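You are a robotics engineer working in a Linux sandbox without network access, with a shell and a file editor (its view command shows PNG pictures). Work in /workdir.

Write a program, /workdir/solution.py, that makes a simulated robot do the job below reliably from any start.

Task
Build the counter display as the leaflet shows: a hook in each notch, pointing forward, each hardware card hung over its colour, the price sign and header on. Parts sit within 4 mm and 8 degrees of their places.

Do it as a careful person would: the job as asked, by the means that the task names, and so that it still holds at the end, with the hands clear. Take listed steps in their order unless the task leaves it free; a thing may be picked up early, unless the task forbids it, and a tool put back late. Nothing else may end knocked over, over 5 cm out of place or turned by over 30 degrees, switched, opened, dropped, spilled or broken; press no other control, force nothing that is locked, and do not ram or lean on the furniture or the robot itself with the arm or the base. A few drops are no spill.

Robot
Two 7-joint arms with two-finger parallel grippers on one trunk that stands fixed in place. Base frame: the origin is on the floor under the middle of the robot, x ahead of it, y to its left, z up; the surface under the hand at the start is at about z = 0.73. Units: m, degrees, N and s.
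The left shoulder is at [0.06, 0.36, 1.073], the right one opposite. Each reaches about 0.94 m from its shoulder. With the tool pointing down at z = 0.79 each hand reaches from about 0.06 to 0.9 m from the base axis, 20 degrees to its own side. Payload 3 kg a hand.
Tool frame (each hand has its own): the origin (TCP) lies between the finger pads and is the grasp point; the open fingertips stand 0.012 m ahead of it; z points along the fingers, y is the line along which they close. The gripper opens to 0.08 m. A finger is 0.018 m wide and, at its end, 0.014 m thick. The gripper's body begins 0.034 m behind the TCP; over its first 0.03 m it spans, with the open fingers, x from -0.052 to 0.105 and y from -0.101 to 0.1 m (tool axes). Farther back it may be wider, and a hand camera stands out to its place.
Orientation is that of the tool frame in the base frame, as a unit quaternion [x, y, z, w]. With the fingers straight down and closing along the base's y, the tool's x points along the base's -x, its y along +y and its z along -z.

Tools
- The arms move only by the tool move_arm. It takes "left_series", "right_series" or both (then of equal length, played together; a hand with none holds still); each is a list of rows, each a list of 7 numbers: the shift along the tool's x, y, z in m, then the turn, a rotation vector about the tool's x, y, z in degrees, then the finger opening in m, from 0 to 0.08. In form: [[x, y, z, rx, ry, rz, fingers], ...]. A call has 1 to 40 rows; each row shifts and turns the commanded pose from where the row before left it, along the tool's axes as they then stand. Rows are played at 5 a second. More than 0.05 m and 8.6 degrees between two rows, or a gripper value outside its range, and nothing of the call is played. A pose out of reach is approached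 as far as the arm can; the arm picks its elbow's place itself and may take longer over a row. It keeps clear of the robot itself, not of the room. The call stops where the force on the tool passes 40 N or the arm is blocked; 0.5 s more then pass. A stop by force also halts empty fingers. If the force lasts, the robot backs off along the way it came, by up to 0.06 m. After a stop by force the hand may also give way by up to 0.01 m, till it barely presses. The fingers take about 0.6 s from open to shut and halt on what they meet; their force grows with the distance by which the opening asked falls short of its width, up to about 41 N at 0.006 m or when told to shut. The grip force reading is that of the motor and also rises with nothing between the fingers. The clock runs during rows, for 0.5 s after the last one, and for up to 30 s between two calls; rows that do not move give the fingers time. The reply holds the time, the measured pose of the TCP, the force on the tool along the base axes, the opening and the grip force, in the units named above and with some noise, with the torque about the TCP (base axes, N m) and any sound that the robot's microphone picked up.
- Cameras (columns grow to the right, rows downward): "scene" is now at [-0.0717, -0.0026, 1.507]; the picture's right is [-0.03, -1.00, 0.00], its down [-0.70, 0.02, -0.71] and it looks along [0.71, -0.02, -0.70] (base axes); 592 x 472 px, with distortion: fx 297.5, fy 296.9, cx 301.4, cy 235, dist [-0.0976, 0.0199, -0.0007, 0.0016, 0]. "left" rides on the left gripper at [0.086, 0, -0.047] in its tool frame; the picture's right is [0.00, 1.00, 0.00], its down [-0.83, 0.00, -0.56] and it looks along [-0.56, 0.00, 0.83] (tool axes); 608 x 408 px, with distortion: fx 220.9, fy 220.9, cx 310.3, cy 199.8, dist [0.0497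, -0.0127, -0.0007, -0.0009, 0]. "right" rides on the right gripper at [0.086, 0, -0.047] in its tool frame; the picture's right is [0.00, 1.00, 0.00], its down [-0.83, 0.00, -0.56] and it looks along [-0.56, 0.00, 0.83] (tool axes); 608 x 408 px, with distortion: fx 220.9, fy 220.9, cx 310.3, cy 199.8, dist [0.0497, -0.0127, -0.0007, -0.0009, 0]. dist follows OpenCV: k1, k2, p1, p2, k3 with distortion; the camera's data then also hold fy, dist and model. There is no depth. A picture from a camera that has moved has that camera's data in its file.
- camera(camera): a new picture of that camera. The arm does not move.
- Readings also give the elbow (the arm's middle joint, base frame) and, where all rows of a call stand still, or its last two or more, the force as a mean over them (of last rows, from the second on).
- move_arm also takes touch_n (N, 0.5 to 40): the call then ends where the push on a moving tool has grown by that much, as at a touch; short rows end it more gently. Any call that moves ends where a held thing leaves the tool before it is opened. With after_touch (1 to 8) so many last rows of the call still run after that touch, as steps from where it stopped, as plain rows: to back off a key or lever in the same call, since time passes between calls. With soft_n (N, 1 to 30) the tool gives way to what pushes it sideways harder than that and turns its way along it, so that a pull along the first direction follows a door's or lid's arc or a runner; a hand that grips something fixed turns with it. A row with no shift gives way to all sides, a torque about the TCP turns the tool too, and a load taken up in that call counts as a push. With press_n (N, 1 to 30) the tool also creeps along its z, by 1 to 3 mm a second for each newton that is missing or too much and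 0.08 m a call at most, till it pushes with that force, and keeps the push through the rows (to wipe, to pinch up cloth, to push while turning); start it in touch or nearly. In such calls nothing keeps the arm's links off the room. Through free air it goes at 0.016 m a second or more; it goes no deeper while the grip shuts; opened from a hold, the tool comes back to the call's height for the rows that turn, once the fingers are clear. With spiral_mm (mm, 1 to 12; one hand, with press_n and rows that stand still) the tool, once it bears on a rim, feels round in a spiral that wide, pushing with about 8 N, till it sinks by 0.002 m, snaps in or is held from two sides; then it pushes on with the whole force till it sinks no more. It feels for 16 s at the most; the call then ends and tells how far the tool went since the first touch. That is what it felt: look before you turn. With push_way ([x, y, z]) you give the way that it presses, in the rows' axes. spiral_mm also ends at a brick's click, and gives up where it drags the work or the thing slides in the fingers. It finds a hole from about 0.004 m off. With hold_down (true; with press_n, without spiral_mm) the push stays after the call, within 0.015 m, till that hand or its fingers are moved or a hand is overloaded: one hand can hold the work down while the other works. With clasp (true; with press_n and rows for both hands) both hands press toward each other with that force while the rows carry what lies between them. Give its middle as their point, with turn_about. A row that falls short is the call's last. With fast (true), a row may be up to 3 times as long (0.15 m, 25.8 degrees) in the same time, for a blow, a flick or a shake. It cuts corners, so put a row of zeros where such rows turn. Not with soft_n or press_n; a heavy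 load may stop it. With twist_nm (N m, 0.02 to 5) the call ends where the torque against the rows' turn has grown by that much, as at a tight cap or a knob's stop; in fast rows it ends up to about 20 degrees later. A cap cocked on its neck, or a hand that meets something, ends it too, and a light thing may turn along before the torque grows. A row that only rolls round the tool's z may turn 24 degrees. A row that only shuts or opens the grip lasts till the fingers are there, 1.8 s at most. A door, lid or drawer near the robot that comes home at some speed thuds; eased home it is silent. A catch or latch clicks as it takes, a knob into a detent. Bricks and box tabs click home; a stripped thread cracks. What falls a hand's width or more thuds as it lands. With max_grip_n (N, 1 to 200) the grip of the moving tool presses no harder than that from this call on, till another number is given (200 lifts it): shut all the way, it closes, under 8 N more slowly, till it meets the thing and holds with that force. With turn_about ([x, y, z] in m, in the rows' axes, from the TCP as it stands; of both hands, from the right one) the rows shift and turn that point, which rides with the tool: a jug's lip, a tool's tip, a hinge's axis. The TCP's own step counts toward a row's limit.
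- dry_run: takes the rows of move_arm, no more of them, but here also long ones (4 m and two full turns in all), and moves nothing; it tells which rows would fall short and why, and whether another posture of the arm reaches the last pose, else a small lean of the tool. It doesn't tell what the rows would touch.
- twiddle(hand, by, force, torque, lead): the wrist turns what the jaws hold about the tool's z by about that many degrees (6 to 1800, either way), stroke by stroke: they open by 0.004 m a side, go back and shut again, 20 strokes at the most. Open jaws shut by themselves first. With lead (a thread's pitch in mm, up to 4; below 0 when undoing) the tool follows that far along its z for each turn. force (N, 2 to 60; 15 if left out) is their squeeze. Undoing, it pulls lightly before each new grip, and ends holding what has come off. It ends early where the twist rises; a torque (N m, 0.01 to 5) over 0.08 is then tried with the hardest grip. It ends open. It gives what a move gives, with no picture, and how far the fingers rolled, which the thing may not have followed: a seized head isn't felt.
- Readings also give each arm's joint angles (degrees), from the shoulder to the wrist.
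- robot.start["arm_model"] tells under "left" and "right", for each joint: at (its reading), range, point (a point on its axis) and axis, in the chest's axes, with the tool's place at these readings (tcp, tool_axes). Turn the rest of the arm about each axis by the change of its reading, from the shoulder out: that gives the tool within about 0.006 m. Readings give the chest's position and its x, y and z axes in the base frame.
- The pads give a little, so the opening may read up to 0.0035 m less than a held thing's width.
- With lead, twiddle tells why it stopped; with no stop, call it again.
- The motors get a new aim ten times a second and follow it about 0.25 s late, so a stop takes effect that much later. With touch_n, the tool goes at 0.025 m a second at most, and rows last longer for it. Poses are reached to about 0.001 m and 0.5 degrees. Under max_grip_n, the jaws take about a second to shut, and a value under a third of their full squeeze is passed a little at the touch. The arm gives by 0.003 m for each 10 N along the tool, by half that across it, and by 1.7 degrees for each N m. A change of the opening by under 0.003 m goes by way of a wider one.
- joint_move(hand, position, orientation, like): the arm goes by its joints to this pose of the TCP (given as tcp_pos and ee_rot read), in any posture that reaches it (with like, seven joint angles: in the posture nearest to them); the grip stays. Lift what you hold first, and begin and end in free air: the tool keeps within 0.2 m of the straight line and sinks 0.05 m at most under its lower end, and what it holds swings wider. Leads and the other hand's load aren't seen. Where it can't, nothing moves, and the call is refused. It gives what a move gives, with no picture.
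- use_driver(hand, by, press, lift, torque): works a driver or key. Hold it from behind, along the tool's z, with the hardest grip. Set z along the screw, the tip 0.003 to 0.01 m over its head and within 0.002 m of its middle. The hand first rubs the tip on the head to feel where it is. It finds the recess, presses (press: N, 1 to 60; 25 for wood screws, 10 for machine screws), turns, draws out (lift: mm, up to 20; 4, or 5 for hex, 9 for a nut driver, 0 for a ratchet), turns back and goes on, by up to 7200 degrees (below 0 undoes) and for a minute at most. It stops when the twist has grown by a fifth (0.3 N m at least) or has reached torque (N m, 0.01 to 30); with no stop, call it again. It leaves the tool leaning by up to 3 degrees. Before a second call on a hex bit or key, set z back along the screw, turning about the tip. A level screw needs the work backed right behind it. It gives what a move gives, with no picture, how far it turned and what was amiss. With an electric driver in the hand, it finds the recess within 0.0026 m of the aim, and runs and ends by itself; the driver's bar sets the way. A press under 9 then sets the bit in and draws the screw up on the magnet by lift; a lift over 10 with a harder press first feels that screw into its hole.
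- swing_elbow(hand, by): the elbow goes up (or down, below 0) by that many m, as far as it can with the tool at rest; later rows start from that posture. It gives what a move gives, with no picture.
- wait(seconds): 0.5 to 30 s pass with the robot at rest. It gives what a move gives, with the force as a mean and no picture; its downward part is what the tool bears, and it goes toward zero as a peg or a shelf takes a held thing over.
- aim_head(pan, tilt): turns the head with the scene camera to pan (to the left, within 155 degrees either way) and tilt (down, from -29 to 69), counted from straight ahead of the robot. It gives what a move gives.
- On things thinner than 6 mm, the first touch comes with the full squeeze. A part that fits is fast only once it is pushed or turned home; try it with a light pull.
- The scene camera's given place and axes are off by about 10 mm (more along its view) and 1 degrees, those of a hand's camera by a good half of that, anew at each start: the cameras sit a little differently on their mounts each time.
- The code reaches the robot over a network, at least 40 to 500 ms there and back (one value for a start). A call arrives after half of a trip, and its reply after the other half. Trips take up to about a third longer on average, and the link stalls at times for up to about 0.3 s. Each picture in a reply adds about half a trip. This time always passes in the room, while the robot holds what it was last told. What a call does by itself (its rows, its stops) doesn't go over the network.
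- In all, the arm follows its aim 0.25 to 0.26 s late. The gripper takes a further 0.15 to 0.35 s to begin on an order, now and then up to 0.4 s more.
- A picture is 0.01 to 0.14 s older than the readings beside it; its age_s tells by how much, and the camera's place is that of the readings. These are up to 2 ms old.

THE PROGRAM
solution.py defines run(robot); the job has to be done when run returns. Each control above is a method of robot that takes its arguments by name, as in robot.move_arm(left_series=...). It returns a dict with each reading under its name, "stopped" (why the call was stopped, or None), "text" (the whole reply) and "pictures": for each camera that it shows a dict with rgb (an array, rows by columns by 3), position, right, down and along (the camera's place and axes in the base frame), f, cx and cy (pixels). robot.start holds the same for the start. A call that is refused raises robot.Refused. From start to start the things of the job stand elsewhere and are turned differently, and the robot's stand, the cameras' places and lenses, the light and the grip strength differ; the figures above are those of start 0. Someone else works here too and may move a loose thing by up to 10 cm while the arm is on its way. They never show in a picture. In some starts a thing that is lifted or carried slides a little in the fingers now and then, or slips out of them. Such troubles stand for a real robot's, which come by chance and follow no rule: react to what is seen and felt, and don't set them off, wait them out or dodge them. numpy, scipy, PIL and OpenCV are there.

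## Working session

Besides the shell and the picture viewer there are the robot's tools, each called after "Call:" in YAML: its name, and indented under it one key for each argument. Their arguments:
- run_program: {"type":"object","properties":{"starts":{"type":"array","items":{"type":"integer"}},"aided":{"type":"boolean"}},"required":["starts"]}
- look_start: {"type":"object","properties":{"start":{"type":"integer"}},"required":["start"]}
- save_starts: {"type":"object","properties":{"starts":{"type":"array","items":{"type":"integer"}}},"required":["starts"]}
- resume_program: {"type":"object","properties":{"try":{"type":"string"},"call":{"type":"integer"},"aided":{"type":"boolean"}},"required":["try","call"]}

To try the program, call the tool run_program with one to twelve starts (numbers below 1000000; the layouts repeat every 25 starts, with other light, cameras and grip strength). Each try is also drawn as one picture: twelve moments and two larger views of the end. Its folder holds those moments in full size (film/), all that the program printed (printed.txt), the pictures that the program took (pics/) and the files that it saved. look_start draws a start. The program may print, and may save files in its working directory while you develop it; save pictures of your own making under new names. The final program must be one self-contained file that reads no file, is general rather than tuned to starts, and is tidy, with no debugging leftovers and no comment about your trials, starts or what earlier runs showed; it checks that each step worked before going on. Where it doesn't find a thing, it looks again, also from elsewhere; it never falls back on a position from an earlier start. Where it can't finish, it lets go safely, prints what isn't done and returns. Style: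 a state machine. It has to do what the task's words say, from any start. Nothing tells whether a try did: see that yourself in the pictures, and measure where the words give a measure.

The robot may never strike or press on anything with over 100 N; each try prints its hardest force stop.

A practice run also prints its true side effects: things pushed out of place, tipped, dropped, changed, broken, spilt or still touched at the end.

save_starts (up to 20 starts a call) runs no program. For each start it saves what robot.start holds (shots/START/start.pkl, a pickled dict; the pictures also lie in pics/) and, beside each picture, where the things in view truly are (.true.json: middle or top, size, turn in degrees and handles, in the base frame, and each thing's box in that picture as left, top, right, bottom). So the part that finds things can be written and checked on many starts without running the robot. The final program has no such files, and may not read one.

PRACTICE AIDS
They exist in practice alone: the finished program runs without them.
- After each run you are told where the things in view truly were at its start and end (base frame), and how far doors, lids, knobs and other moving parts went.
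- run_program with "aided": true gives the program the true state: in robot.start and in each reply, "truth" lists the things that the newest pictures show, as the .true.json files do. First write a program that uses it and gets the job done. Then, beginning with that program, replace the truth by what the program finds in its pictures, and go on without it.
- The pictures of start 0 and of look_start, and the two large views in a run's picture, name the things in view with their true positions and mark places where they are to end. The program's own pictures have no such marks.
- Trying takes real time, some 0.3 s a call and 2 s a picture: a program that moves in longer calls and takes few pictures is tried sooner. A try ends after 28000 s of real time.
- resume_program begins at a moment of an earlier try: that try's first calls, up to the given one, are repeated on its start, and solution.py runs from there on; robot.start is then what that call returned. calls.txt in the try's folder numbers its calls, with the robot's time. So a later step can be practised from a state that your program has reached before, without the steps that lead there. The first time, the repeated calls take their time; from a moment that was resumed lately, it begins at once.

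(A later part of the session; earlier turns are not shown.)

```bash
cd /workdir && cut -c1-200 runs/011_start19/printed.txt | head -230
```

```text
  survey #0 t=0
    search post 14 views trust 1.2 g/a 3.3 a 11836 e 0.55/2568 d 0.5 [100 241  95] err [ 0.1 -0.   0.8] (yaw -90.0 tilt 0)
    search post 14 views trust 0.7 g/a 3.6 a 11765 e 0.48/2505 d 0.5 [100 321  96] err [-0.1 -0.3  1.2] (yaw -90.0 tilt 0)
    search blue card 14 views trust 0.1 g/a 0.8 a 4660 e 0.29/1404 d 0.8 [-177 -223   16] err [11.9  8.2 14. ] (yaw -162.0 tilt 92)
    search hook 14 views trust 1.1 g/a 3.4 a 2103 e 0.54/1090 d 0.5 [ 24 397  12] err [-1.1  0.8  0.7] (yaw 5.0 tilt 0)
    search hook 14 views trust 1.0 g/a 3.4 a 2214 e 0.52/1084 d 0.6 [ 20 251  12] err [-0.2  1.   0.4] (yaw -7.0 tilt 0)
    follow #56 header trust 1.7 g/a 2.2 a 37534 e 0.65/2352 d 0.8 moved 2.5 3.0 err [-1.9 -1.  -0.9] (yaw -90.0 tilt 0)
    follow #56 post trust 0.8 g/a 3.6 a 11794 e 0.48/2509 d 0.5 moved 0.5 0.1 err [-0.2 -0.5  0.7] (yaw -90.0 tilt 0)
    follow #56 blue card trust 0.2 g/a 1.7 a 9218 e 0.31/1746 d 0.6 moved 14.2 48.6 err [5.  1.5 3.7] (yaw -162.0 tilt 92)
    follow #56 hook trust 1.0 g/a 3.3 a 2218 e 0.52/1086 d 0.6 moved 0.3 0.0 err [-0.2  0.9  0.1] (yaw -7.0 tilt 0)
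    search post 22 views trust 1.1 g/a 3.4 a 18579 e 0.54/3216 d 0.4 [100 321  96] err [-0.1 -0.4  0.8] (yaw -90.0 tilt 0)
  board [ 725.  -130.9  740.2] crossbar[-22 -30  17]; header[-127    0   32]; post[100 240  96]; post[100 321  96]; price sign[-101 -300   21]; red card[-125 -211    7]; yellow card[-133 -346    8]; b
LEG right post: crossbar[-22 -30  17] w14~ right (tilt 25 az -179 cam -0.0) -> [-60. 250.  12.] (tilt 0 az -173 cam +0.0) real 243 cpu 72
  approach #71 t=170
    follow #75 crossbar trust 1.9 g/a 4.5 a 7697 e 0.67/1353 d 0.8 moved 0.6 1.0 err [ 0.3 -0.4  1.3] (yaw -89.0 tilt 26)
    follow #77 crossbar trust 1.8 g/a 4.5 a 18737 e 0.65/2910 d 0.6 moved 0.2 0.4 err [ 0.2 -0.2  1.2] (yaw -89.0 tilt 26)
   ! call 79 move_arm stopped in row 4 (right hand): the force on the tool changed by as much as was asked; the commanded  []
    touch #79 short [ 2.9 -0.3  5.5] F [-0.1  0.9  0.3] [-3. -1.  2.]
grip: the crossbar is not free to be taken
  recover #79 t=190
    follow #86 crossbar trust 2.0 g/a 2.5 a 17014 e 0.74/3890 d 0.5 moved 0.6 1.7 err [ 0.3 -0.7  1. ] (yaw -89.0 tilt 26)
    follow #86 header trust 1.6 g/a 3.0 a 16948 e 0.62/2657 d 0.5 moved 2.8 3.0 err [ 0.1 -0.6  0.9] (yaw -90.0 tilt 0)
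    follow #86 post trust 0.3 g/a 1.5 a 760 e 0.45/220 d 3.1 moved 1.7 5.0 err [-0.1 -2.   0.1] (yaw -90.0 tilt 0)
    follow #86 price sign trust 1.2 g/a 1.7 a 1104 e 0.63/310 d 1.0 moved 1.4 1.9 err [-0.  -1.8  0.4] (yaw -90.0 tilt 0)
    follow #86 red card trust 2.4 g/a 3.2 a 5188 e 0.66/930 d 0.6 moved 0.5 0.5 err [-0.2 -1.3  0.6] (yaw 106.0 tilt 90)
    follow #86 yellow card trust 1.8 g/a 3.6 a 1330 e 0.59/405 d 1.0 moved 1.1 0.5 err [-0.3 -1.9  0.6] (yaw -143.0 tilt 90)
    follow #86 blue card trust 1.5 g/a 2.0 a 4301 e 0.62/795 d 1.0 moved 0.8 0.4 err [0.1 0.2 1.6] (yaw -162.0 tilt 92)
    follow #86 green card trust 2.3 g/a 3.0 a 1809 e 0.67/373 d 1.4 moved 1.6 0.4 err [-0.4 -2.3  0.3] (yaw -107.0 tilt 90)
    follow #86 hook trust 0.9 g/a 2.6 a 511 e 0.54/240 d 1.2 moved 1.8 1.9 err [-1.3  1.2  0.1] (yaw -75.0 tilt 0)
LEG right post: crossbar[-22 -30  17] w14~ right (tilt 24 az -179 cam +0.0) -> [-60. 250.  12.] (tilt 0 az -173 cam +0.0) real 285 cpu 76
  approach #86 t=202
    follow #88 crossbar trust 2.3 g/a 4.0 a 8230 e 0.74/1730 d 0.8 moved 0.5 1.7 err [ 0.  -1.1  1.1] (yaw -89.0 tilt 26)
    follow #90 crossbar trust 2.0 g/a 4.0 a 20596 e 0.69/3308 d 0.6 moved 0.2 0.0 err [ 0.1 -1.3  1. ] (yaw -89.0 tilt 26)
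    hand #98 trust 0.8 g/a 3.2 a 17650 e 0.50/1581 d 0.8 slid [-0.3 -0.  -0.1 -0.4  0.1  0.1] err [ 0.1 -1.3  1.4] (yaw -89.0 tilt 26)
  carry #98 t=225
    hand #102 trust 0.6 g/a 4.2 a 18221 e 0.46/1588 d 0.8 slid [ 0.6 -0.5 -0.1  0.1 -0.   0. ] err [0.  0.7 0.9] (yaw 90.0 tilt 0)
  set_down #102 t=233
   ! call 104 move_arm stopped in row 6 (right hand): the force on the tool changed by as much as was asked; the commanded  []
    touch #104 short [ 0.7 -0.5 13. ] F [ 0.2  0.  -0.6] [ 9.  0. -6.]
  verify #106 t=244
    follow #107 crossbar trust 2.0 g/a 4.6 a 8308 e 0.69/1357 d 0.7 moved 1.2 0.3 err [0.7 0.1 0.4] (yaw 90.0 tilt 0)
LEG right post: post[100 240  96] w18 right (tilt 45 az -0 cam +0.7) -> right post (tilt 45 az -0 cam +0.7) real 354 cpu 85
  approach #107 t=244
    follow #111 post trust -0.1 g/a 0.4 a 1707 e 0.42/369 d 1.4 moved 1.9 0.4 err [ 0.1 -0.4  2.5] (yaw -90.0 tilt 0)
    follow #113 post trust -0.9 g/a -0.4 a 3272 e 0.33/761 d 0.7 moved 0.4 0.3 err [ 0.1 -0.6  0.2] (yaw -90.0 tilt 0)
approach: the post is not where it was
  recover #113 t=258
  search #114 t=261
    follow #120 post trust 0.9 g/a 3.7 a 15379 e 0.51/2167 d 0.5 moved 1.3 5.7 err [ 0.5 -0.9  0.6] (yaw -90.0 tilt 0)
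    follow #120 hook trust 1.5 g/a 3.2 a 1153 e 0.62/493 d 1.1 moved 0.6 0.7 err [ 0.2 -0.5  0.2] (yaw 94.0 tilt 8)
    follow #120 hook trust 1.0 g/a 3.6 a 3929 e 0.53/655 d 0.7 moved 2.3 1.0 err [-0.3 -0.7  0.6] (yaw -75.0 tilt 0)
    follow #120 hook trust 1.0 g/a 4.7 a 4245 e 0.53/1145 d 0.6 moved 1.5 0.6 err [ 0.4 -0.1  0.3] (yaw 5.0 tilt 0)
    follow #120 hook trust 0.9 g/a 4.0 a 1921 e 0.52/689 d 0.6 moved 0.3 0.6 err [0.3 0.  0.4] (yaw -7.0 tilt 0)
    search post 3 views trust 1.7 g/a 3.5 a 10275 e 0.64/1779 d 0.6 [100 240  96] err [ 0.1 -1.1  1.1] (yaw -90.0 tilt 0)
LEG right post: post[100 240  96] w18 right (tilt 45 az -2 cam +0.7) -> right post (tilt 45 az -0 cam +0.7) real 391 cpu 91
  approach #120 t=268
    follow #122 post trust -0.8 g/a -0.3 a 1534 e 0.42/364 d 1.4 moved 1.4 1.7 err [ 0.3 -0.5  2.4] (yaw -90.0 tilt 0)
approach: the post is not where it was
  recover #122 t=277
  search #123 t=280
    follow #130 post trust 1.1 g/a 3.1 a 14482 e 0.54/2146 d 0.5 moved 0.1 0.0 err [ 0.5 -0.8  0.6] (yaw -90.0 tilt 0)
    follow #130 hook trust 1.4 g/a 3.4 a 1212 e 0.61/511 d 1.0 moved 0.4 0.6 err [-0.  -0.8  0.3] (yaw 94.0 tilt 8)
    follow #130 hook trust 0.9 g/a 4.6 a 3881 e 0.51/1077 d 0.6 moved 0.2 0.1 err [ 0.4 -0.2  0.4] (yaw 5.0 tilt 0)
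    follow #130 hook trust 0.6 g/a 3.6 a 2404 e 0.47/782 d 0.6 moved 0.1 0.3 err [0.4 0.  0.5] (yaw -7.0 tilt 0)
    search post 3 views trust 1.8 g/a 2.7 a 9783 e 0.66/1496 d 0.5 [100 240  96] err [ 0.2 -1.   0.6] (yaw -90.0 tilt 0)
LEG right post: post[100 240  96] w18 right (tilt 45 az 0 cam -0.7) -> right post (tilt 45 az -0 cam -0.7) real 426 cpu 98
  approach #130 t=291
    follow #132 post trust 2.5 g/a 3.9 a 5593 e 0.77/820 d 0.9 moved 0.7 2.1 err [ 0.9 -1.   0.5] (yaw -90.0 tilt 0)
    follow #134 post trust 2.5 g/a 3.8 a 14329 e 0.76/1539 d 0.6 moved 0.4 0.1 err [ 0.6 -1.   0.7] (yaw -90.0 tilt 0)
    hand #139 trust 2.2 g/a 3.6 a 13723 e 0.73/818 d 1.1 slid [-1.7 -0.5 -0.3 -0.1  1.3  0.4] err [ 0.3 -1.   1.4] (yaw -91.0 tilt 0)
  carry #139 t=312
    hand #142 trust 2.1 g/a 2.6 a 13648 e 0.80/828 d 1.1 slid [ 3.1 -0.1  3.8  0.3  0.  -0.3] err [ 1.3 -0.2  1. ] (yaw -90.0 tilt 1)
  carry #142 t=317
    hand #144 trust 2.1 g/a 2.6 a 13678 e 0.82/828 d 1.1 slid [ 0.1  0.1 -0.4 -0.1 -0.2 -0.1] err [ 1.3 -0.9  1. ] (yaw -90.0 tilt 0)
  fit #144 t=320
    seat [ 0.4 -0.   0.5 -0.  -0.   0.1]
    hand #149 trust 1.9 g/a 2.4 a 13682 e 0.80/803 d 1.1 slid [-0.1  0.1  0.2 -0.1 -0.2 -0.2] err [ 1.6 -0.9  1.1] (yaw -90.0 tilt 0)
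    seat [-0.1 -0.1  0.1 -0.1  0.1  0.1]
   ! call 153 move_arm stopped in row 30 (right hand): the force on the tool changed by as much as was asked; the commanded []
    touch #153 short [-0.8  0.4  5.6] F [2.6 0.2 1.4] [  1. -16.   0.]
  verify #155 t=340
    follow #156 post trust 2.4 g/a 2.9 a 5125 e 0.78/537 d 1.8 moved 1.2 0.9 err [ 0.5 -0.8  1.4] (yaw -90.0 tilt 0)
    placed [ 0.4  0.   1.2 -0.  -0.1  1. ]
LEG left post: post[100 320  96] w18 left (tilt 45 az -0 cam +0.7) -> left post (tilt 45 az -0 cam +0.7) real 498 cpu 99
  approach #156 t=340
    follow #161 post trust 0.2 g/a 2.4 a 3472 e 0.42/565 d 1.1 moved 1.0 0.4 err [ 0.5 -0.9  1.6] (yaw -90.0 tilt 0)
    follow #163 post trust -0.4 g/a 1.7 a 6247 e 0.31/1370 d 1.0 moved 0.2 0.0 err [ 0.5 -0.8  1.8] (yaw -90.0 tilt 0)
    hand #170 trust -1.9 g/a 3.2 a 7687 e 0.09/289 d 2.8 slid [ -7.5   0.3 -15.    0.5  -9.4   0.4] err [-17.3  -0.    5.9] (yaw -90.0 tilt 0)
  carry #170 t=363
    hand #173 trust -1.6 g/a 3.0 a 9228 e 0.13/420 d 1.8 slid [-5.7 -0.1 -4.3  0.1  3.1  0.1] err [-6.4  0.   0.6] (yaw -90.0 tilt 0)
  fit #173 t=366
    seat [-0.8  0.3  1.7  0.1 -0.   0.1]
    hand #178 trust -0.4 g/a 3.0 a 8152 e 0.32/415 d 2.6 slid [-12.8  -0.1   2.8   0.1  -3.8   0.5] err [ -7.4   0.6 -10.6] (yaw -90.0 tilt 0)
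    seat [-0.6  0.3  2.   0.2 -0.1  0.1]
   ! call 182 move_arm stopped in row 30 (left hand): the force on the tool changed by as much as was asked; the commanded  []
    touch #182 short [ 0.8 -0.1  3.6] F [ 0.3 -0.3  1. ] [ 7. -3.  2.]
  verify #184 t=387
    follow #185 post trust 0.5 g/a 3.0 a 3282 e 0.46/518 d 1.2 moved 0.8 0.3 err [ 0.2 -0.8  2.1] (yaw -90.0 tilt 0)
    follow #188 post trust 0.9 g/a 3.4 a 7029 e 0.52/1145 d 1.0 moved 0.7 0.6 err [-0.4 -0.5  1.5] (yaw -90.0 tilt 0)
    placed [-0.6  0.4  1.4  0.2  0.3 -0.4]
LEG price sign: price sign[-100 -301   21] w4 right (tilt 0 az -18 cam +0.0) -> price sign (tilt 0 az -173 cam +0.0) real 575 cpu 101
  approach #188 t=391
    follow #192 price sign trust 3.2 g/a 4.0 a 760 e 0.91/369 d 0.8 moved 1.6 0.4 err [ 0.4 -0.3  0.4] (yaw -90.0 tilt 0)
    follow #194 price sign trust 2.7 g/a 3.6 a 1941 e 0.81/816 d 0.7 moved 0.1 0.1 err [ 0.3 -0.3  0.5] (yaw -90.0 tilt 0)
    hand #202 trust 1.7 g/a 2.2 a 1911 e 0.77/510 d 1.1 slid [ 1.8 -0.5 -0.8 -0.2 -0.1 -0.1] err [ 0.1 -1.   0.9] (yaw -90.0 tilt 0)
  carry #202 t=415
    hand #205 trust 2.6 g/a 3.1 a 1856 e 0.84/508 d 1.1 slid [-1.  -0.   0.1 -0.   0.2 -0.1] err [0.9 0.4 1.3] (yaw -90.0 tilt 0)
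  fit #205 t=421
    seat [ 0.1  0.7  0.2 -0.   0.4  0. ]
    hand #210 trust 2.7 g/a 3.2 a 1865 e 0.85/508 d 1.1 slid [-0.2 -0.3 -0.1  0.  -0.3  0.1] err [0.2 0.5 0.7] (yaw -90.0 tilt 0)
    seat [ 0.4  0.5  0.5 -0.   0.5 -0. ]
   ! call 214 move_arm stopped in row 11 (right hand): the force on the tool changed by as much as was asked; the commanded []
    touch #214 short [0.7 0.2 4.7] F [ 0.6  0.  -0.4] [ 2. -1.  0.]
  verify #216 t=437
    follow #217 price sign trust 3.6 g/a 5.0 a 741 e 0.96/375 d 1.7 moved 0.5 0.6 err [0.8 0.5 0.2] (yaw -90.0 tilt 0)
    placed [0.7 0.4 0.  0.6 0.3 0. ]
LEG crossbar: crossbar[-59 249  12] w14 right (tilt 15 az 90 cam -0.3) -> crossbar (tilt 15 az 90 cam -0.3) real 641 cpu 103
  approach #217 t=437
    follow #222 crossbar trust -1.0 g/a 4.5 a 11142 e 0.37/1634 d 1.0 moved 15.1 5.2 err [  2.2 -33.8  10.3] (yaw 90.0 tilt 0)
approach: the crossbar is not where it was
  recover #222 t=445
  search #223 t=448
    follow #229 post trust 1.3 g/a 1.8 a 1500 e 0.86/324 d 3.2 moved 0.5 0.2 err [ 0.1 -1.2  1.4] (yaw -90.0 tilt 0)
    follow #229 post trust 2.5 g/a 4.4 a 8791 e 0.78/1095 d 1.0 moved 1.1 0.5 err [ 0.4 -0.9  1. ] (yaw -90.0 tilt 0)
    follow #229 price sign trust 1.3 g/a 4.0 a 1624 e 0.61/278 d 1.4 moved 1.0 1.5 err [ 0.4 -0.2  0.9] (yaw -90.0 tilt 0)
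    follow #229 red card trust 2.1 g/a 2.6 a 585 e 0.65/217 d 1.8 moved 2.3 0.1 err [ 0.2 -3.6  0.4] (yaw 106.0 tilt 90)
    follow #229 yellow card trust 1.4 g/a 1.9 a 548 e 0.57/227 d 2.2 moved 2.5 0.7 err [-0.8 -4.3  0.5] (yaw -143.0 tilt 90)
    follow #229 blue card trust 1.0 g/a 1.8 a 553 e 0.48/235 d 1.9 moved 0.3 0.4 err [0.1 0.2 1.9] (yaw -162.0 tilt 92)
    follow #229 green card trust 1.6 g/a 2.4 a 381 e 0.58/198 d 2.2 moved 0.6 2.4 err [-0.4 -2.4  0.9] (yaw -107.0 tilt 90)
    follow #229 hook trust 1.7 g/a 3.5 a 1055 e 0.65/470 d 1.3 moved 0.2 1.2 err [ 0.1 -0.8  0.4] (yaw 94.0 tilt 8)
    follow #229 hook trust 0.9 g/a 4.7 a 1973 e 0.52/764 d 0.5 moved 0.3 0.1 err [-0.2 -0.5  0.4] (yaw -75.0 tilt 0)
    follow #229 hook trust 0.8 g/a 4.5 a 1504 e 0.51/533 d 0.8 moved 0.4 0.0 err [0.2 0.  0.2] (yaw 5.0 tilt 0)
    follow #229 hook trust 1.0 g/a 3.3 a 1413 e 0.54/692 d 0.6 moved 0.3 0.1 err [0.5 0.2 0.2] (yaw -7.0 tilt 0)
    search crossbar 3 views trust 1.8 g/a 2.9 a 18335 e 0.65/4713 d 0.5 [-73 282  12] err [ 0.1 -0.9  0.7] (yaw 90.0 tilt 0)
LEG crossbar: crossbar[-73 282  12] w14 right (tilt 30 az 89 cam +0.5) -> crossbar (tilt 30 az 90 cam +0.5) real 663 cpu 107
  approach #229 t=457
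    follow #233 crossbar trust 2.4 g/a 4.2 a 9650 e 0.74/1541 d 0.7 moved 0.6 0.3 err [ 0.7 -1.2  0.7] (yaw 90.0 tilt 0)
    follow #235 crossbar trust 2.0 g/a 4.2 a 20653 e 0.69/2961 d 0.5 moved 0.1 0.0 err [ 0.7 -1.3  0.7] (yaw 90.0 tilt 0)
    hand #240 trust 0.2 g/a 3.5 a 14381 e 0.40/1252 d 1.4 slid [-1.   0.2  0.8 -0.1  1.   0.1] err [ 0.7 -1.6  0.3] (yaw 90.0 tilt 0)
  carry #240 t=479
    hand #244 trust 1.6 g/a 4.1 a 14388 e 0.62/1243 d 1.3 slid [-0.3  0.1 -0.1  0.3  0.3  0. ] err [-0.2 -1.   0.8] (yaw 90.0 tilt 1)
  fit #244 t=487
    seat [ 0.2 -0.   0.   0.  -0.  -0. ]
    hand #249 trust 1.6 g/a 4.3 a 14365 e 0.62/1242 d 1.3 slid [ 0.3  0.1  0.7  0.2 -0.   0.2] err [-0.  -0.6  0.2] (yaw 90.0 tilt 1)
    seat [ 0.2 -0.   0.   0.  -0.  -0. ]
   ! call 253 move_arm stopped in row 34 (right hand): the force on the tool changed by as much as was asked; the commanded []
    touch #253 short [ 0.7 -0.3  3.3] F [0. 0. 1.] [12.  3. -3.]
  verify #255 t=509
    follow #256 crossbar trust 2.1 g/a 4.7 a 9007 e 0.70/1476 d 0.9 moved 0.5 0.2 err [ 0.7 -1.1  0.5] (yaw 90.0 tilt 0)
    placed [ 0.5 -0.2  0.4 -0.   0.1  0.1]
LEG hook over green: hook[-132  270   12] w21 right (tilt 15 az 106 cam +0.3) -> hook over green (tilt 15 az 91 cam +0.3) real 723 cpu 112
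  approach #256 t=509
    follow #260 hook trust 0.8 g/a 4.2 a 1456 e 0.52/337 d 1.4 moved 1.3 3.1 err [-0.1 -0.1  1.6] (yaw -75.0 tilt 0)
    follow #262 hook trust 0.7 g/a 3.7 a 3745 e 0.48/828 d 0.8 moved 0.7 0.6 err [-0.1  0.2  2.3] (yaw -75.0 tilt 0)
    hand #270 trust 0.6 g/a 2.7 a 3329 e 0.47/544 d 0.9 slid [-0.8  0.2  0.5 -0.9  4.5 -0.1] err [0.6 0.5 1.4] (yaw -75.0 tilt 0)
  carry #270 t=531
    hand #273 trust 0.8 g/a 3.0 a 3339 e 0.51/548 d 1.0 slid [-0.7  0.2  0.1  0.7 -0.6  0.9] err [1.1 0.3 1.7] (yaw -89.0 tilt 1)
  fit #273 t=536
    seat [ 0.7 -0.3  0.9  0.1  0.2  0.1]
    hand #278 trust 0.4 g/a 3.0 a 3387 e 0.45/552 d 1.0 slid [ 0.8  0.1 -0.2  0.2  0.  -0.2] err [0.8 0.8 2.5] (yaw -89.0 tilt 1)
    seat [ 0.7 -0.2  1.   0.1  0.2  0.1]
  verify #284 t=554
    follow #285 hook trust 1.3 g/a 3.8 a 1355 e 0.60/347 d 1.2 moved 2.9 3.4 err [0.8 1.2 3.9] (yaw -89.0 tilt 1)
    follow #288 hook trust 1.1 g/a 4.1 a 2535 e 0.55/691 d 0.8 moved 0.8 1.5 err [ 0.8 -0.3  2. ] (yaw -89.0 tilt 1)
    placed [ 0.8 -0.4  1.8  0.1 -1.   0.8]
LEG hook over blue: hook[ 20 250  12] w16 left (tilt 0 az -121 cam -0.0) -> [-90. 225.  12.] (tilt 0 az -173 cam +0.0) real 790 cpu 116
  approach #288 t=562
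    follow #295 hook trust 2.2 g/a 4.8 a 1502 e 0.76/258 d 1.2 moved 1.0 1.5 err [ 0.5  0.8 -0.6] (yaw -7.0 tilt 0)
    follow #297 hook trust 2.0 g/a 4.8 a 3824 e 0.70/554 d 0.6 moved 0.9 1.5 err [0.5 1.1 0.3] (yaw -7.0 tilt 0)
    hand #305 trust 0.9 g/a 3.9 a 3776 e 0.53/333 d 1.0 slid [-0.1  0.4 -0.5  0.7  0.3  0.1] err [0.2 0.4 0.6] (yaw -7.0 tilt 0)
  carry #305 t=591
    hand #307 trust 1.6 g/a 3.6 a 3772 e 0.64/333 d 0.9 slid [ 0.   0.1 -0.8  0.4  0.5 -0.8] err [-0.1  0.4  0.1] (yaw 60.0 tilt 1)
  set_down #307 t=595
   ! call 309 move_arm stopped in row 6 (left hand): the force on the tool changed by as much as was asked; the commanded p []
    touch #309 short [ 0.1 -0.4 13.7] F [-0.1 -0.3 -0.1] [-2.  1.  2.]
  verify #311 t=605
    follow #312 hook trust 2.1 g/a 4.2 a 1511 e 0.72/279 d 0.8 moved 0.3 0.2 err [-1.1  1.   0.4] (yaw 60.0 tilt 0)
LEG hook over blue: hook[-90 225  12] w21 right (tilt 0 az 113 cam -0.0) -> hook over blue (tilt 0 az 167 cam +0.0) real 838 cpu 118
  approach #312 t=605
    follow #315 hook trust 0.8 g/a 3.7 a 1562 e 0.52/432 d 0.8 moved 1.6 0.0 err [0.3 0.3 0.4] (yaw 60.0 tilt 0)
    follow #317 hook trust 1.0 g/a 3.9 a 4014 e 0.53/997 d 0.6 moved 0.6 0.3 err [ 0.1 -0.1  0.7] (yaw 60.0 tilt 0)
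    hand #325 trust 0.4 g/a 3.0 a 3519 e 0.45/638 d 0.9 slid [-0.9 -0.7 -0.4 -0.3 -0.6  1.4] err [-0.7 -1.2  1.2] (yaw 60.0 tilt 0)
  carry #325 t=627
    hand #329 trust 0.5 g/a 1.7 a 3477 e 0.46/629 d 0.8 slid [-0.8  0.6  0.5 -0.1  1.1 -0.7] err [0.4 0.5 1.6] (yaw -88.0 tilt 1)
  fit #329 t=635
    seat [ 0.6 -0.3  1.  -0.1  0.3  0. ]
    hand #334 trust 0.8 g/a 1.6 a 3439 e 0.50/621 d 0.8 slid [ 0.1  0.4 -0.5  0.1 -0.6  0.2] err [ 0.4 -0.7  0.5] (yaw -89.0 tilt 1)
    seat [ 0.7 -0.2  0.7 -0.2  0.3  0. ]
  verify #340 t=654
    follow #341 hook trust 1.8 g/a 3.8 a 1482 e 0.67/399 d 1.0 moved 2.1 1.6 err [0.5 0.5 2.4] (yaw -90.0 tilt 1)
    placed [ 0.5  1.3  2.3  0.   0.6 -1.5]
LEG hook over yellow: hook[ 25 396  12] w16 left (tilt 0 az 43 cam -0.0) -> [-60. 275.  12.] (tilt 0 az -173 cam -0.0) real 899 cpu 121
  approach #341 t=654
    follow #344 hook trust 1.9 g/a 4.3 a 1903 e 0.69/374 d 0.8 moved 0.2 0.1 err [ 0.  -0.1  0.3] (yaw 5.0 tilt 0)
    follow #346 hook trust 2.0 g/a 4.5 a 4879 e 0.69/832 d 0.6 moved 0.2 0.1 err [-0.  -0.2  0.5] (yaw 5.0 tilt 0)
    hand #354 trust 0.4 g/a 3.3 a 4889 e 0.45/560 d 1.1 slid [-0.   0.5 -0.2 -0.  -1.8 -0.6] err [-0.1 -0.5  0.2] (yaw 5.0 tilt 0)
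  carry #354 t=678
    hand #356 trust 0.6 g/a 4.4 a 4962 e 0.47/561 d 0.9 slid [ 0.5 -0.2 -0.3  0.2  2.4  0.4] err [0.5 1.3 1.6] (yaw 180.0 tilt 2)
  set_down #356 t=683
   ! call 358 move_arm stopped in row 5 (left hand): the force on the tool changed by as much as was asked; the commanded p []
    touch #358 short [ 0.2  1.  12.6] F [-0.3  0.1  0.4] [ 2. -1.  0.]
  verify #360 t=693
    follow #361 hook trust 2.4 g/a 4.9 a 1866 e 0.77/370 d 0.8 moved 0.1 0.1 err [0.1 0.1 0.3] (yaw 180.0 tilt 0)
LEG hook over yellow: hook[-60 275  12] w21 right (tilt 15 az 0 cam -0.3) -> hook over yellow (tilt 15 az 91 cam -0.3) real 952 cpu 123
  approach #361 t=693
    follow #365 hook trust 1.0 g/a 4.1 a 1475 e 0.54/466 d 0.8 moved 0.6 0.7 err [ 0.2 -0.4  0.5] (yaw 180.0 tilt 0)
    follow #367 hook trust 1.2 g/a 3.9 a 3626 e 0.56/1052 d 0.6 moved 0.2 0.5 err [ 0.4 -0.5  0.7] (yaw 180.0 tilt 0)
    hand #375 trust -0.3 g/a 2.4 a 2876 e 0.32/655 d 1.2 slid [-2.8 -0.3  0.3 -0.7 24.2  0.6] err [ 0.8 -0.3  1.8] (yaw -180.0 tilt 0)
  carry #375 t=716
    hand #379 trust 0.1 g/a 1.4 a 3698 e 0.39/771 d 0.9 slid [ 6.8 -0.1 -4.1 -0.5 -0.4  0.2] err [ 0.3 -7.1  3.7] (yaw -90.0 tilt 0)
  carry #379 t=724
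    hand #381 trust 0.1 g/a 1.4 a 3760 e 0.39/775 d 0.9 slid [-0.2  0.1 -0.5  0.3 -0.6 -0.1] err [ 0.6 -7.1  3.5] (yaw -90.0 tilt 1)
  fit #381 t=725
    seat [0.7 0.2 1.1 0.2 0.2 0. ]
    hand #386 trust -0.2 g/a 1.6 a 3653 e 0.33/768 d 1.0 slid [-0.1 -0.2  0.5 -0.1  0.5  0.9] err [ 0.6 -6.6  3.9] (yaw -90.0 tilt 1)
    seat [0.8 0.3 1.3 0.1 0.1 0. ]
  verify #392 t=744
    follow #393 hook trust 1.1 g/a 3.5 a 1481 e 0.56/393 d 1.2 moved 8.9 15.5 err [ 0.8 -2.   3. ] (yaw -90.0 tilt 18)
    follow #396 hook trust 1.0 g/a 3.8 a 2771 e 0.53/738 d 0.8 moved 9.7 21.8 err [ 0.7 -0.4  1.5] (yaw -90.0 tilt 18)
the hook sits badly and is taken again
    placed [ 0.6  9.5  4.4 21.9 -0.3 -0.2]
LEG hook over yellow: hook[ 56  43 181] w21 right (tilt 22 az 89 cam +0.4) -> [-60. 200.  12.] (tilt 0 az -173 cam -0.0) real 1030 cpu 126
  approach #396 t=748
    follow #399 hook trust 1.5 g/a 3.6 a 1528 e 0.62/406 d 1.1 moved 0.6 1.8 err [ 0.6 -0.1  2. ] (yaw -90.0 tilt 18)
    follow #401 hook trust 1.4 g/a 3.8 a 3930 e 0.59/936 d 0.7 moved 1.0 0.2 err [0.6 0.3 2.9] (yaw -90.0 tilt 18)
    hand #409 trust 0.6 g/a 2.8 a 3420 e 0.47/593 d 0.9 slid [-0.3  0.3  0.7  0.4 -3.   2. ] err [0.3 0.  1.8] (yaw -91.0 tilt 18)
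  carry #409 t=769
    hand #413 trust 0.4 g/a 3.0 a 3317 e 0.45/588 d 0.9 slid [-0.2 -0.   0.3 -1.   2.4 -1.5] err [ 0.5 -0.6  0.6] (yaw -178.0 tilt 1)
  set_down #413 t=780
   ! call 415 move_arm stopped in row 5 (right hand): the force on the tool changed by as much as was asked; the commanded  []
```

View /workdir/start0/pics/000_scene.png

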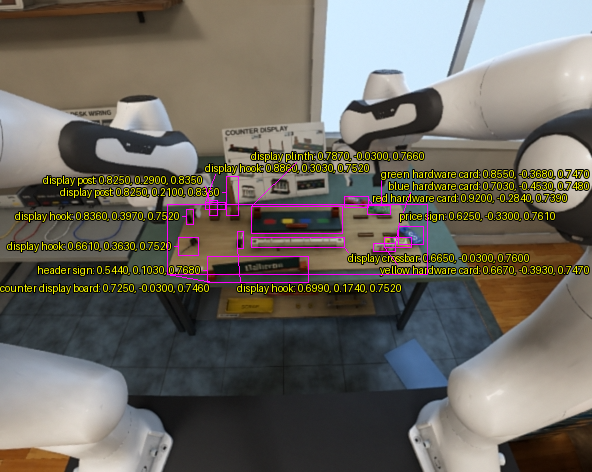

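```bash
cd /workdir && free -m; grep -h -B3 -A6 "slipped" runs/011_*/printed.txt | cut -c1-220 | head -40; grep -h "^end" runs/011_*/printed.txt; ls -la runs/009_start28 | head; tail -3 runs/009_start28/printed.txt | cut -c1-200; du -sh runs; df -h /workdir | tail -1
```

```text
               total        used        free      shared  buff/cache   available
Mem:            3984         283        3785          13          79        3700
Swap:              0           0           0
end t=1771 real 2401 cpu 252 mem 910 calls 1090 pics 338 troubles 3
end t=1114 real 1515 cpu 148 mem 925 calls 617 pics 159 troubles 5
total 16776
drwxr-xr-x  4 agent agent     4096 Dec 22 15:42 .
drwxr-xr-x 29 agent agent     4096 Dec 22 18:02 ..
-rw-r--r--  1 agent agent      929 Jan  1  1970 calls.txt
drwxr-xr-x  2 agent agent     4096 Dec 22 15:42 film
-rw-r--r--  1 agent agent  1329172 Jan  1  1970 film.png
-rw-r--r--  1 agent agent 15815872 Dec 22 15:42 log.pkl
drwxr-xr-x  2 agent agent     4096 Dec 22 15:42 pics
-rw-r--r--  1 agent agent        8 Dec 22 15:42 printed.txt
-rw-r--r--  1 agent agent       67 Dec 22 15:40 solution.py
21 83.4
1.3G	runs
/dev/vda        252G  3.1G   79G   4% /
```

```bash
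cd /workdir && cut -c1-200 runs/011_start10/printed.txt | grep -n -i "card" | tail -60
```

```text
6:    follow #59 yellow card trust 2.6 g/a 3.3 a 4093 e 0.70/456 d 0.7 moved 0.1 0.2 err [-0.3 -1.8  1.4] (yaw -176.0 tilt 90)
7:    follow #61 yellow card trust 2.3 g/a 3.2 a 5496 e 0.65/662 d 0.5 moved 0.4 0.0 err [ 0.  -1.9  1.5] (yaw -176.0 tilt 90)
15:    follow #77 yellow card trust 2.2 g/a 2.7 a 5661 e 0.63/614 d 0.7 moved 3.9 0.6 err [-0.2 -0.9  1.6] (yaw -180.0 tilt 90)
250:LEG red card: red card[ -79 -379    8] w46 right (tilt 15 az 25 cam -0.3) -> red card (tilt 77 az 0 cam +1.0) real 1150 cpu 92
252:    follow #539 red card trust 2.3 g/a 3.6 a 8367 e 0.66/711 d 0.7 moved 0.9 0.1 err [-0.2 -1.5  1.3] (yaw 115.0 tilt 90)
253:    follow #541 red card trust 2.2 g/a 3.6 a 19985 e 0.62/1591 d 0.5 moved 0.3 0.0 err [-0.3 -1.3  1.6] (yaw 115.0 tilt 90)
257:  RE-ROUTE red card: red card[-14 103 145] w46~ right (tilt 77 az 0 cam +1.0) -> [-135.  275.   57.] (tilt 77 az -1 cam +1.0) real 1182 cpu 94
264:    follow #561 red card trust -3.8 g/a -3.3 a 2073 e 0.04/526 d 5.8 moved 14.9 46.3 err [24.1  4.4 36.2] (yaw -89.0 tilt 90)
265:    follow #564 red card trust -0.9 g/a 0.3 a 5708 e 0.13/1174 d 0.9 moved 14.4 57.4 err [22.  -5.4 38.4] (yaw -89.0 tilt 90)
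266:verify: the red card is not where it was let go
272:    follow #573 green card trust 1.5 g/a 2.7 a 253 e 0.58/147 d 2.8 moved 0.4 3.0 err [-0.2 -1.6  1.1] (yaw -164.0 tilt 90)
276:    search red card 3 views trust 2.1 g/a 3.0 a 7573 e 0.62/1284 d 0.5 [-163  273    7] err [-0.9 -0.8  0.9] (yaw -89.0 tilt 90)
294:  board [725.2 -31.5 740.7] crossbarlost; header[-120   29   33]; post[  86 -150  112]; post[ 84 150 112]; price sign[22 -1 38]; red card[-163  274    7]; yellow card[ -64 -226    8]; blue card[  42 -
305:  board [725.2 -31.5 740.7] crossbar[ 85  -1 179]; header[-120   30   34]; post[  85 -151  111]; post[ 85 151 111]; price sign[23 -1 37]; red card[-163  274    7]; yellow card[ -64 -226    8]; blue ca
311:  board [725.2 -31.5 740.7] crossbar[ 85  -1 179]; header[-120   29   34]; post[  85 -151  112]; post[ 85 150 112]; price sign[23 -1 37]; red card[-163  274    7]; yellow card[ -64 -226    8]; blue ca
312:LEG red card: red card[-163  274    7] w46 right (tilt 75 az 1 cam +1.0) -> red card (tilt 18 az 3 cam -0.3) real 1535 cpu 173
314:    follow #689 red card trust 2.2 g/a 3.5 a 6336 e 0.65/604 d 0.7 moved 1.3 0.2 err [-1.4 -1.3  1.2] (yaw -89.0 tilt 90)
315:    follow #691 red card trust 2.2 g/a 3.5 a 16607 e 0.63/1371 d 0.5 moved 0.6 0.0 err [-1.2 -0.8  1.4] (yaw -89.0 tilt 90)
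324:    follow #715 red card trust -1.0 g/a 2.8 a 5845 e 0.52/574 d 0.9 moved 1.1 1.4 err [ 0.1 -2.   2.9] (yaw 91.0 tilt 1)
325:    follow #718 red card trust -1.0 g/a 2.8 a 6673 e 0.41/1009 d 0.7 moved 0.8 2.8 err [ 0.6 -1.7  2.8] (yaw 91.0 tilt 1)
326:verify: the red card is not where it was let go
334:    follow #728 yellow card trust 1.3 g/a 1.9 a 391 e 0.53/201 d 1.7 moved 1.9 0.4 err [-0.5 -3.   0.9] (yaw -180.0 tilt 90)
338:    search red card 3 views none lost 
341:    follow #762 yellow card trust 2.4 g/a 2.9 a 9662 e 0.77/1804 d 0.5 moved 1.9 0.4 err [ 0.  -1.4  1.6] (yaw -180.0 tilt 90)
345:    search red card 14 views none lost 
346:  board [725.2 -31.5 740.7] crossbar[ 84   0 179]; header[-120   29   33]; post[  85 -151  112]; post[ 84 150 112]; price sign[23 -1 38]; red cardlost; yellow card[ -64 -226    8]; blue card[  42 -331
351:    search red card 14 views none lost 
352:  board [725.2 -31.5 740.7] crossbar[ 84   0 179]; header[-120   29   33]; post[  85 -151  113]; post[ 84 150 112]; price sign[22 -1 38]; red cardlost; yellow card[ -63 -226    8]; blue card[  41 -331
358:    search red card 14 views none lost 
359:  board [725.2 -31.5 740.7] crossbar[ 84   0 179]; header[-120   30   33]; post[  85 -150  112]; post[ 84 150 112]; price sign[23 -1 38]; red cardlost; yellow card[ -64 -226    8]; blue card[  41 -330
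363:    search red card 14 views none lost 
364:  board [725.2 -31.5 740.7] crossbar[ 84   0 179]; header[-120   29   34]; post[  85 -151  113]; post[ 85 150 112]; price sign[23 -1 38]; red cardlost; yellow card[ -64 -226    8]; blue card[  41 -331
368:    search red card 14 views none lost 
369:  board [725.2 -31.5 740.7] crossbar[ 85  -1 179]; header[-120   29   33]; post[  85 -151  113]; post[ 84 150 112]; price sign[22 -1 37]; red cardlost; yellow card[ -64 -226    8]; blue card[  41 -331
370:LEG yellow card: yellow card[ -64 -226    8] w46 right (tilt 15 az -90 cam -0.3) -> yellow card (tilt 78 az -0 cam +1.0) real 1961 cpu 212
372:    follow #890 yellow card trust 2.5 g/a 3.6 a 8975 e 0.68/738 d 0.7 moved 0.9 0.1 err [-0.1 -0.2  1.7] (yaw -180.0 tilt 90)
373:    follow #892 yellow card trust 2.3 g/a 3.5 a 20834 e 0.65/1626 d 0.6 moved 0.8 0.7 err [-0.  -0.1  2.5] (yaw -180.0 tilt 90)
384:    follow #918 yellow card trust -1.0 g/a 3.0 a 8792 e 0.63/712 d 0.8 moved 1.5 1.1 err [-1.  -0.9  2.2] (yaw 91.0 tilt 2)
385:    follow #921 yellow card trust -1.0 g/a 2.7 a 9751 e 0.49/1101 d 0.6 moved 1.0 1.1 err [-1.7 -1.   2.2] (yaw 91.0 tilt 2)
386:verify: the yellow card is not where it was let go
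392:    follow #930 blue card trust 1.7 g/a 4.3 a 1810 e 0.57/534 d 1.2 moved 2.5 0.1 err [-0.6 -4.5  1. ] (yaw 171.0 tilt 90)
396:    search red card 3 views none lost 
397:    search yellow card 3 views none lost 
400:    follow #963 blue card trust 2.5 g/a 4.2 a 10532 e 0.67/1915 d 0.5 moved 2.5 0.1 err [-0.3 -2.2  1.8] (yaw 171.0 tilt 90)
404:    search red card 14 views none lost 
405:    search yellow card 14 views none lost 
406:  board [725.2 -31.5 740.7] crossbar[ 84  -1 179]; header[-119   29   34]; post[  85 -151  113]; post[ 84 150 112]; price sign[23 -2 37]; red cardlost; yellow cardlost; blue card[  41 -331    8]; gree
411:    search red card 14 views none lost 
412:    search yellow card 14 views none lost 
413:  board [725.2 -31.5 740.7] crossbar[ 84  -1 179]; header[-120   29   33]; post[  85 -151  113]; post[ 84 151 112]; price sign[23 -1 38]; red cardlost; yellow cardlost; blue card[  41 -331    8]; gree
419:    search red card 14 views none lost 
420:    search yellow card 14 views none lost 
421:  board [725.2 -31.5 740.7] crossbar[ 84  -1 179]; header[-120   29   34]; post[  85 -151  113]; post[ 84 150 112]; price sign[23 -1 38]; red cardlost; yellow cardlost; blue card[  41 -330    8]; gree
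424:    search red card 14 views none lost 
425:    search yellow card 14 views none lost 
426:  board [725.2 -31.5 740.7] crossbar[ 84  -1 179]; header[-120   29   33]; post[  85 -151  112]; post[ 84 150 112]; price sign[22 -1 37]; red cardlost; yellow cardlost; blue card[  41 -331    9]; gree
432:    search red card 14 views none lost 
433:    search yellow card 14 views none lost 
434:  board [725.2 -31.5 740.7] crossbar[ 84  -1 179]; header[-120   29   33]; post[  85 -151  112]; post[ 84 150 112]; price sign[23 -1 37]; red cardlost; yellow cardlost; blue card[  42 -331    8]; gree
436:Not done: red card, yellow card, blue card, green card, header
```

```bash
cd /workdir && grep -h "!" runs/011_*/printed.txt | grep -v "changed by as much" | cut -c1-260 | head; grep -n -h -A14 "leaves\|left the tool\|slip" runs/011_*/printed.txt | cut -c1-200 | head -50; grep -h "the [a-z ]* is\|: the " runs/011_*/printed.txt | grep -v "call" | sort | uniq -c
```

```text
      1 approach: the crossbar is not where it was
      2 approach: the post is not where it was
      1 grip: the crossbar is not free to be taken
      1 the hook sits badly and is taken again
      2 the post sits badly and is taken again
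      3 verify: the red card is not where it was let go
      1 verify: the yellow card is not where it was let go
```

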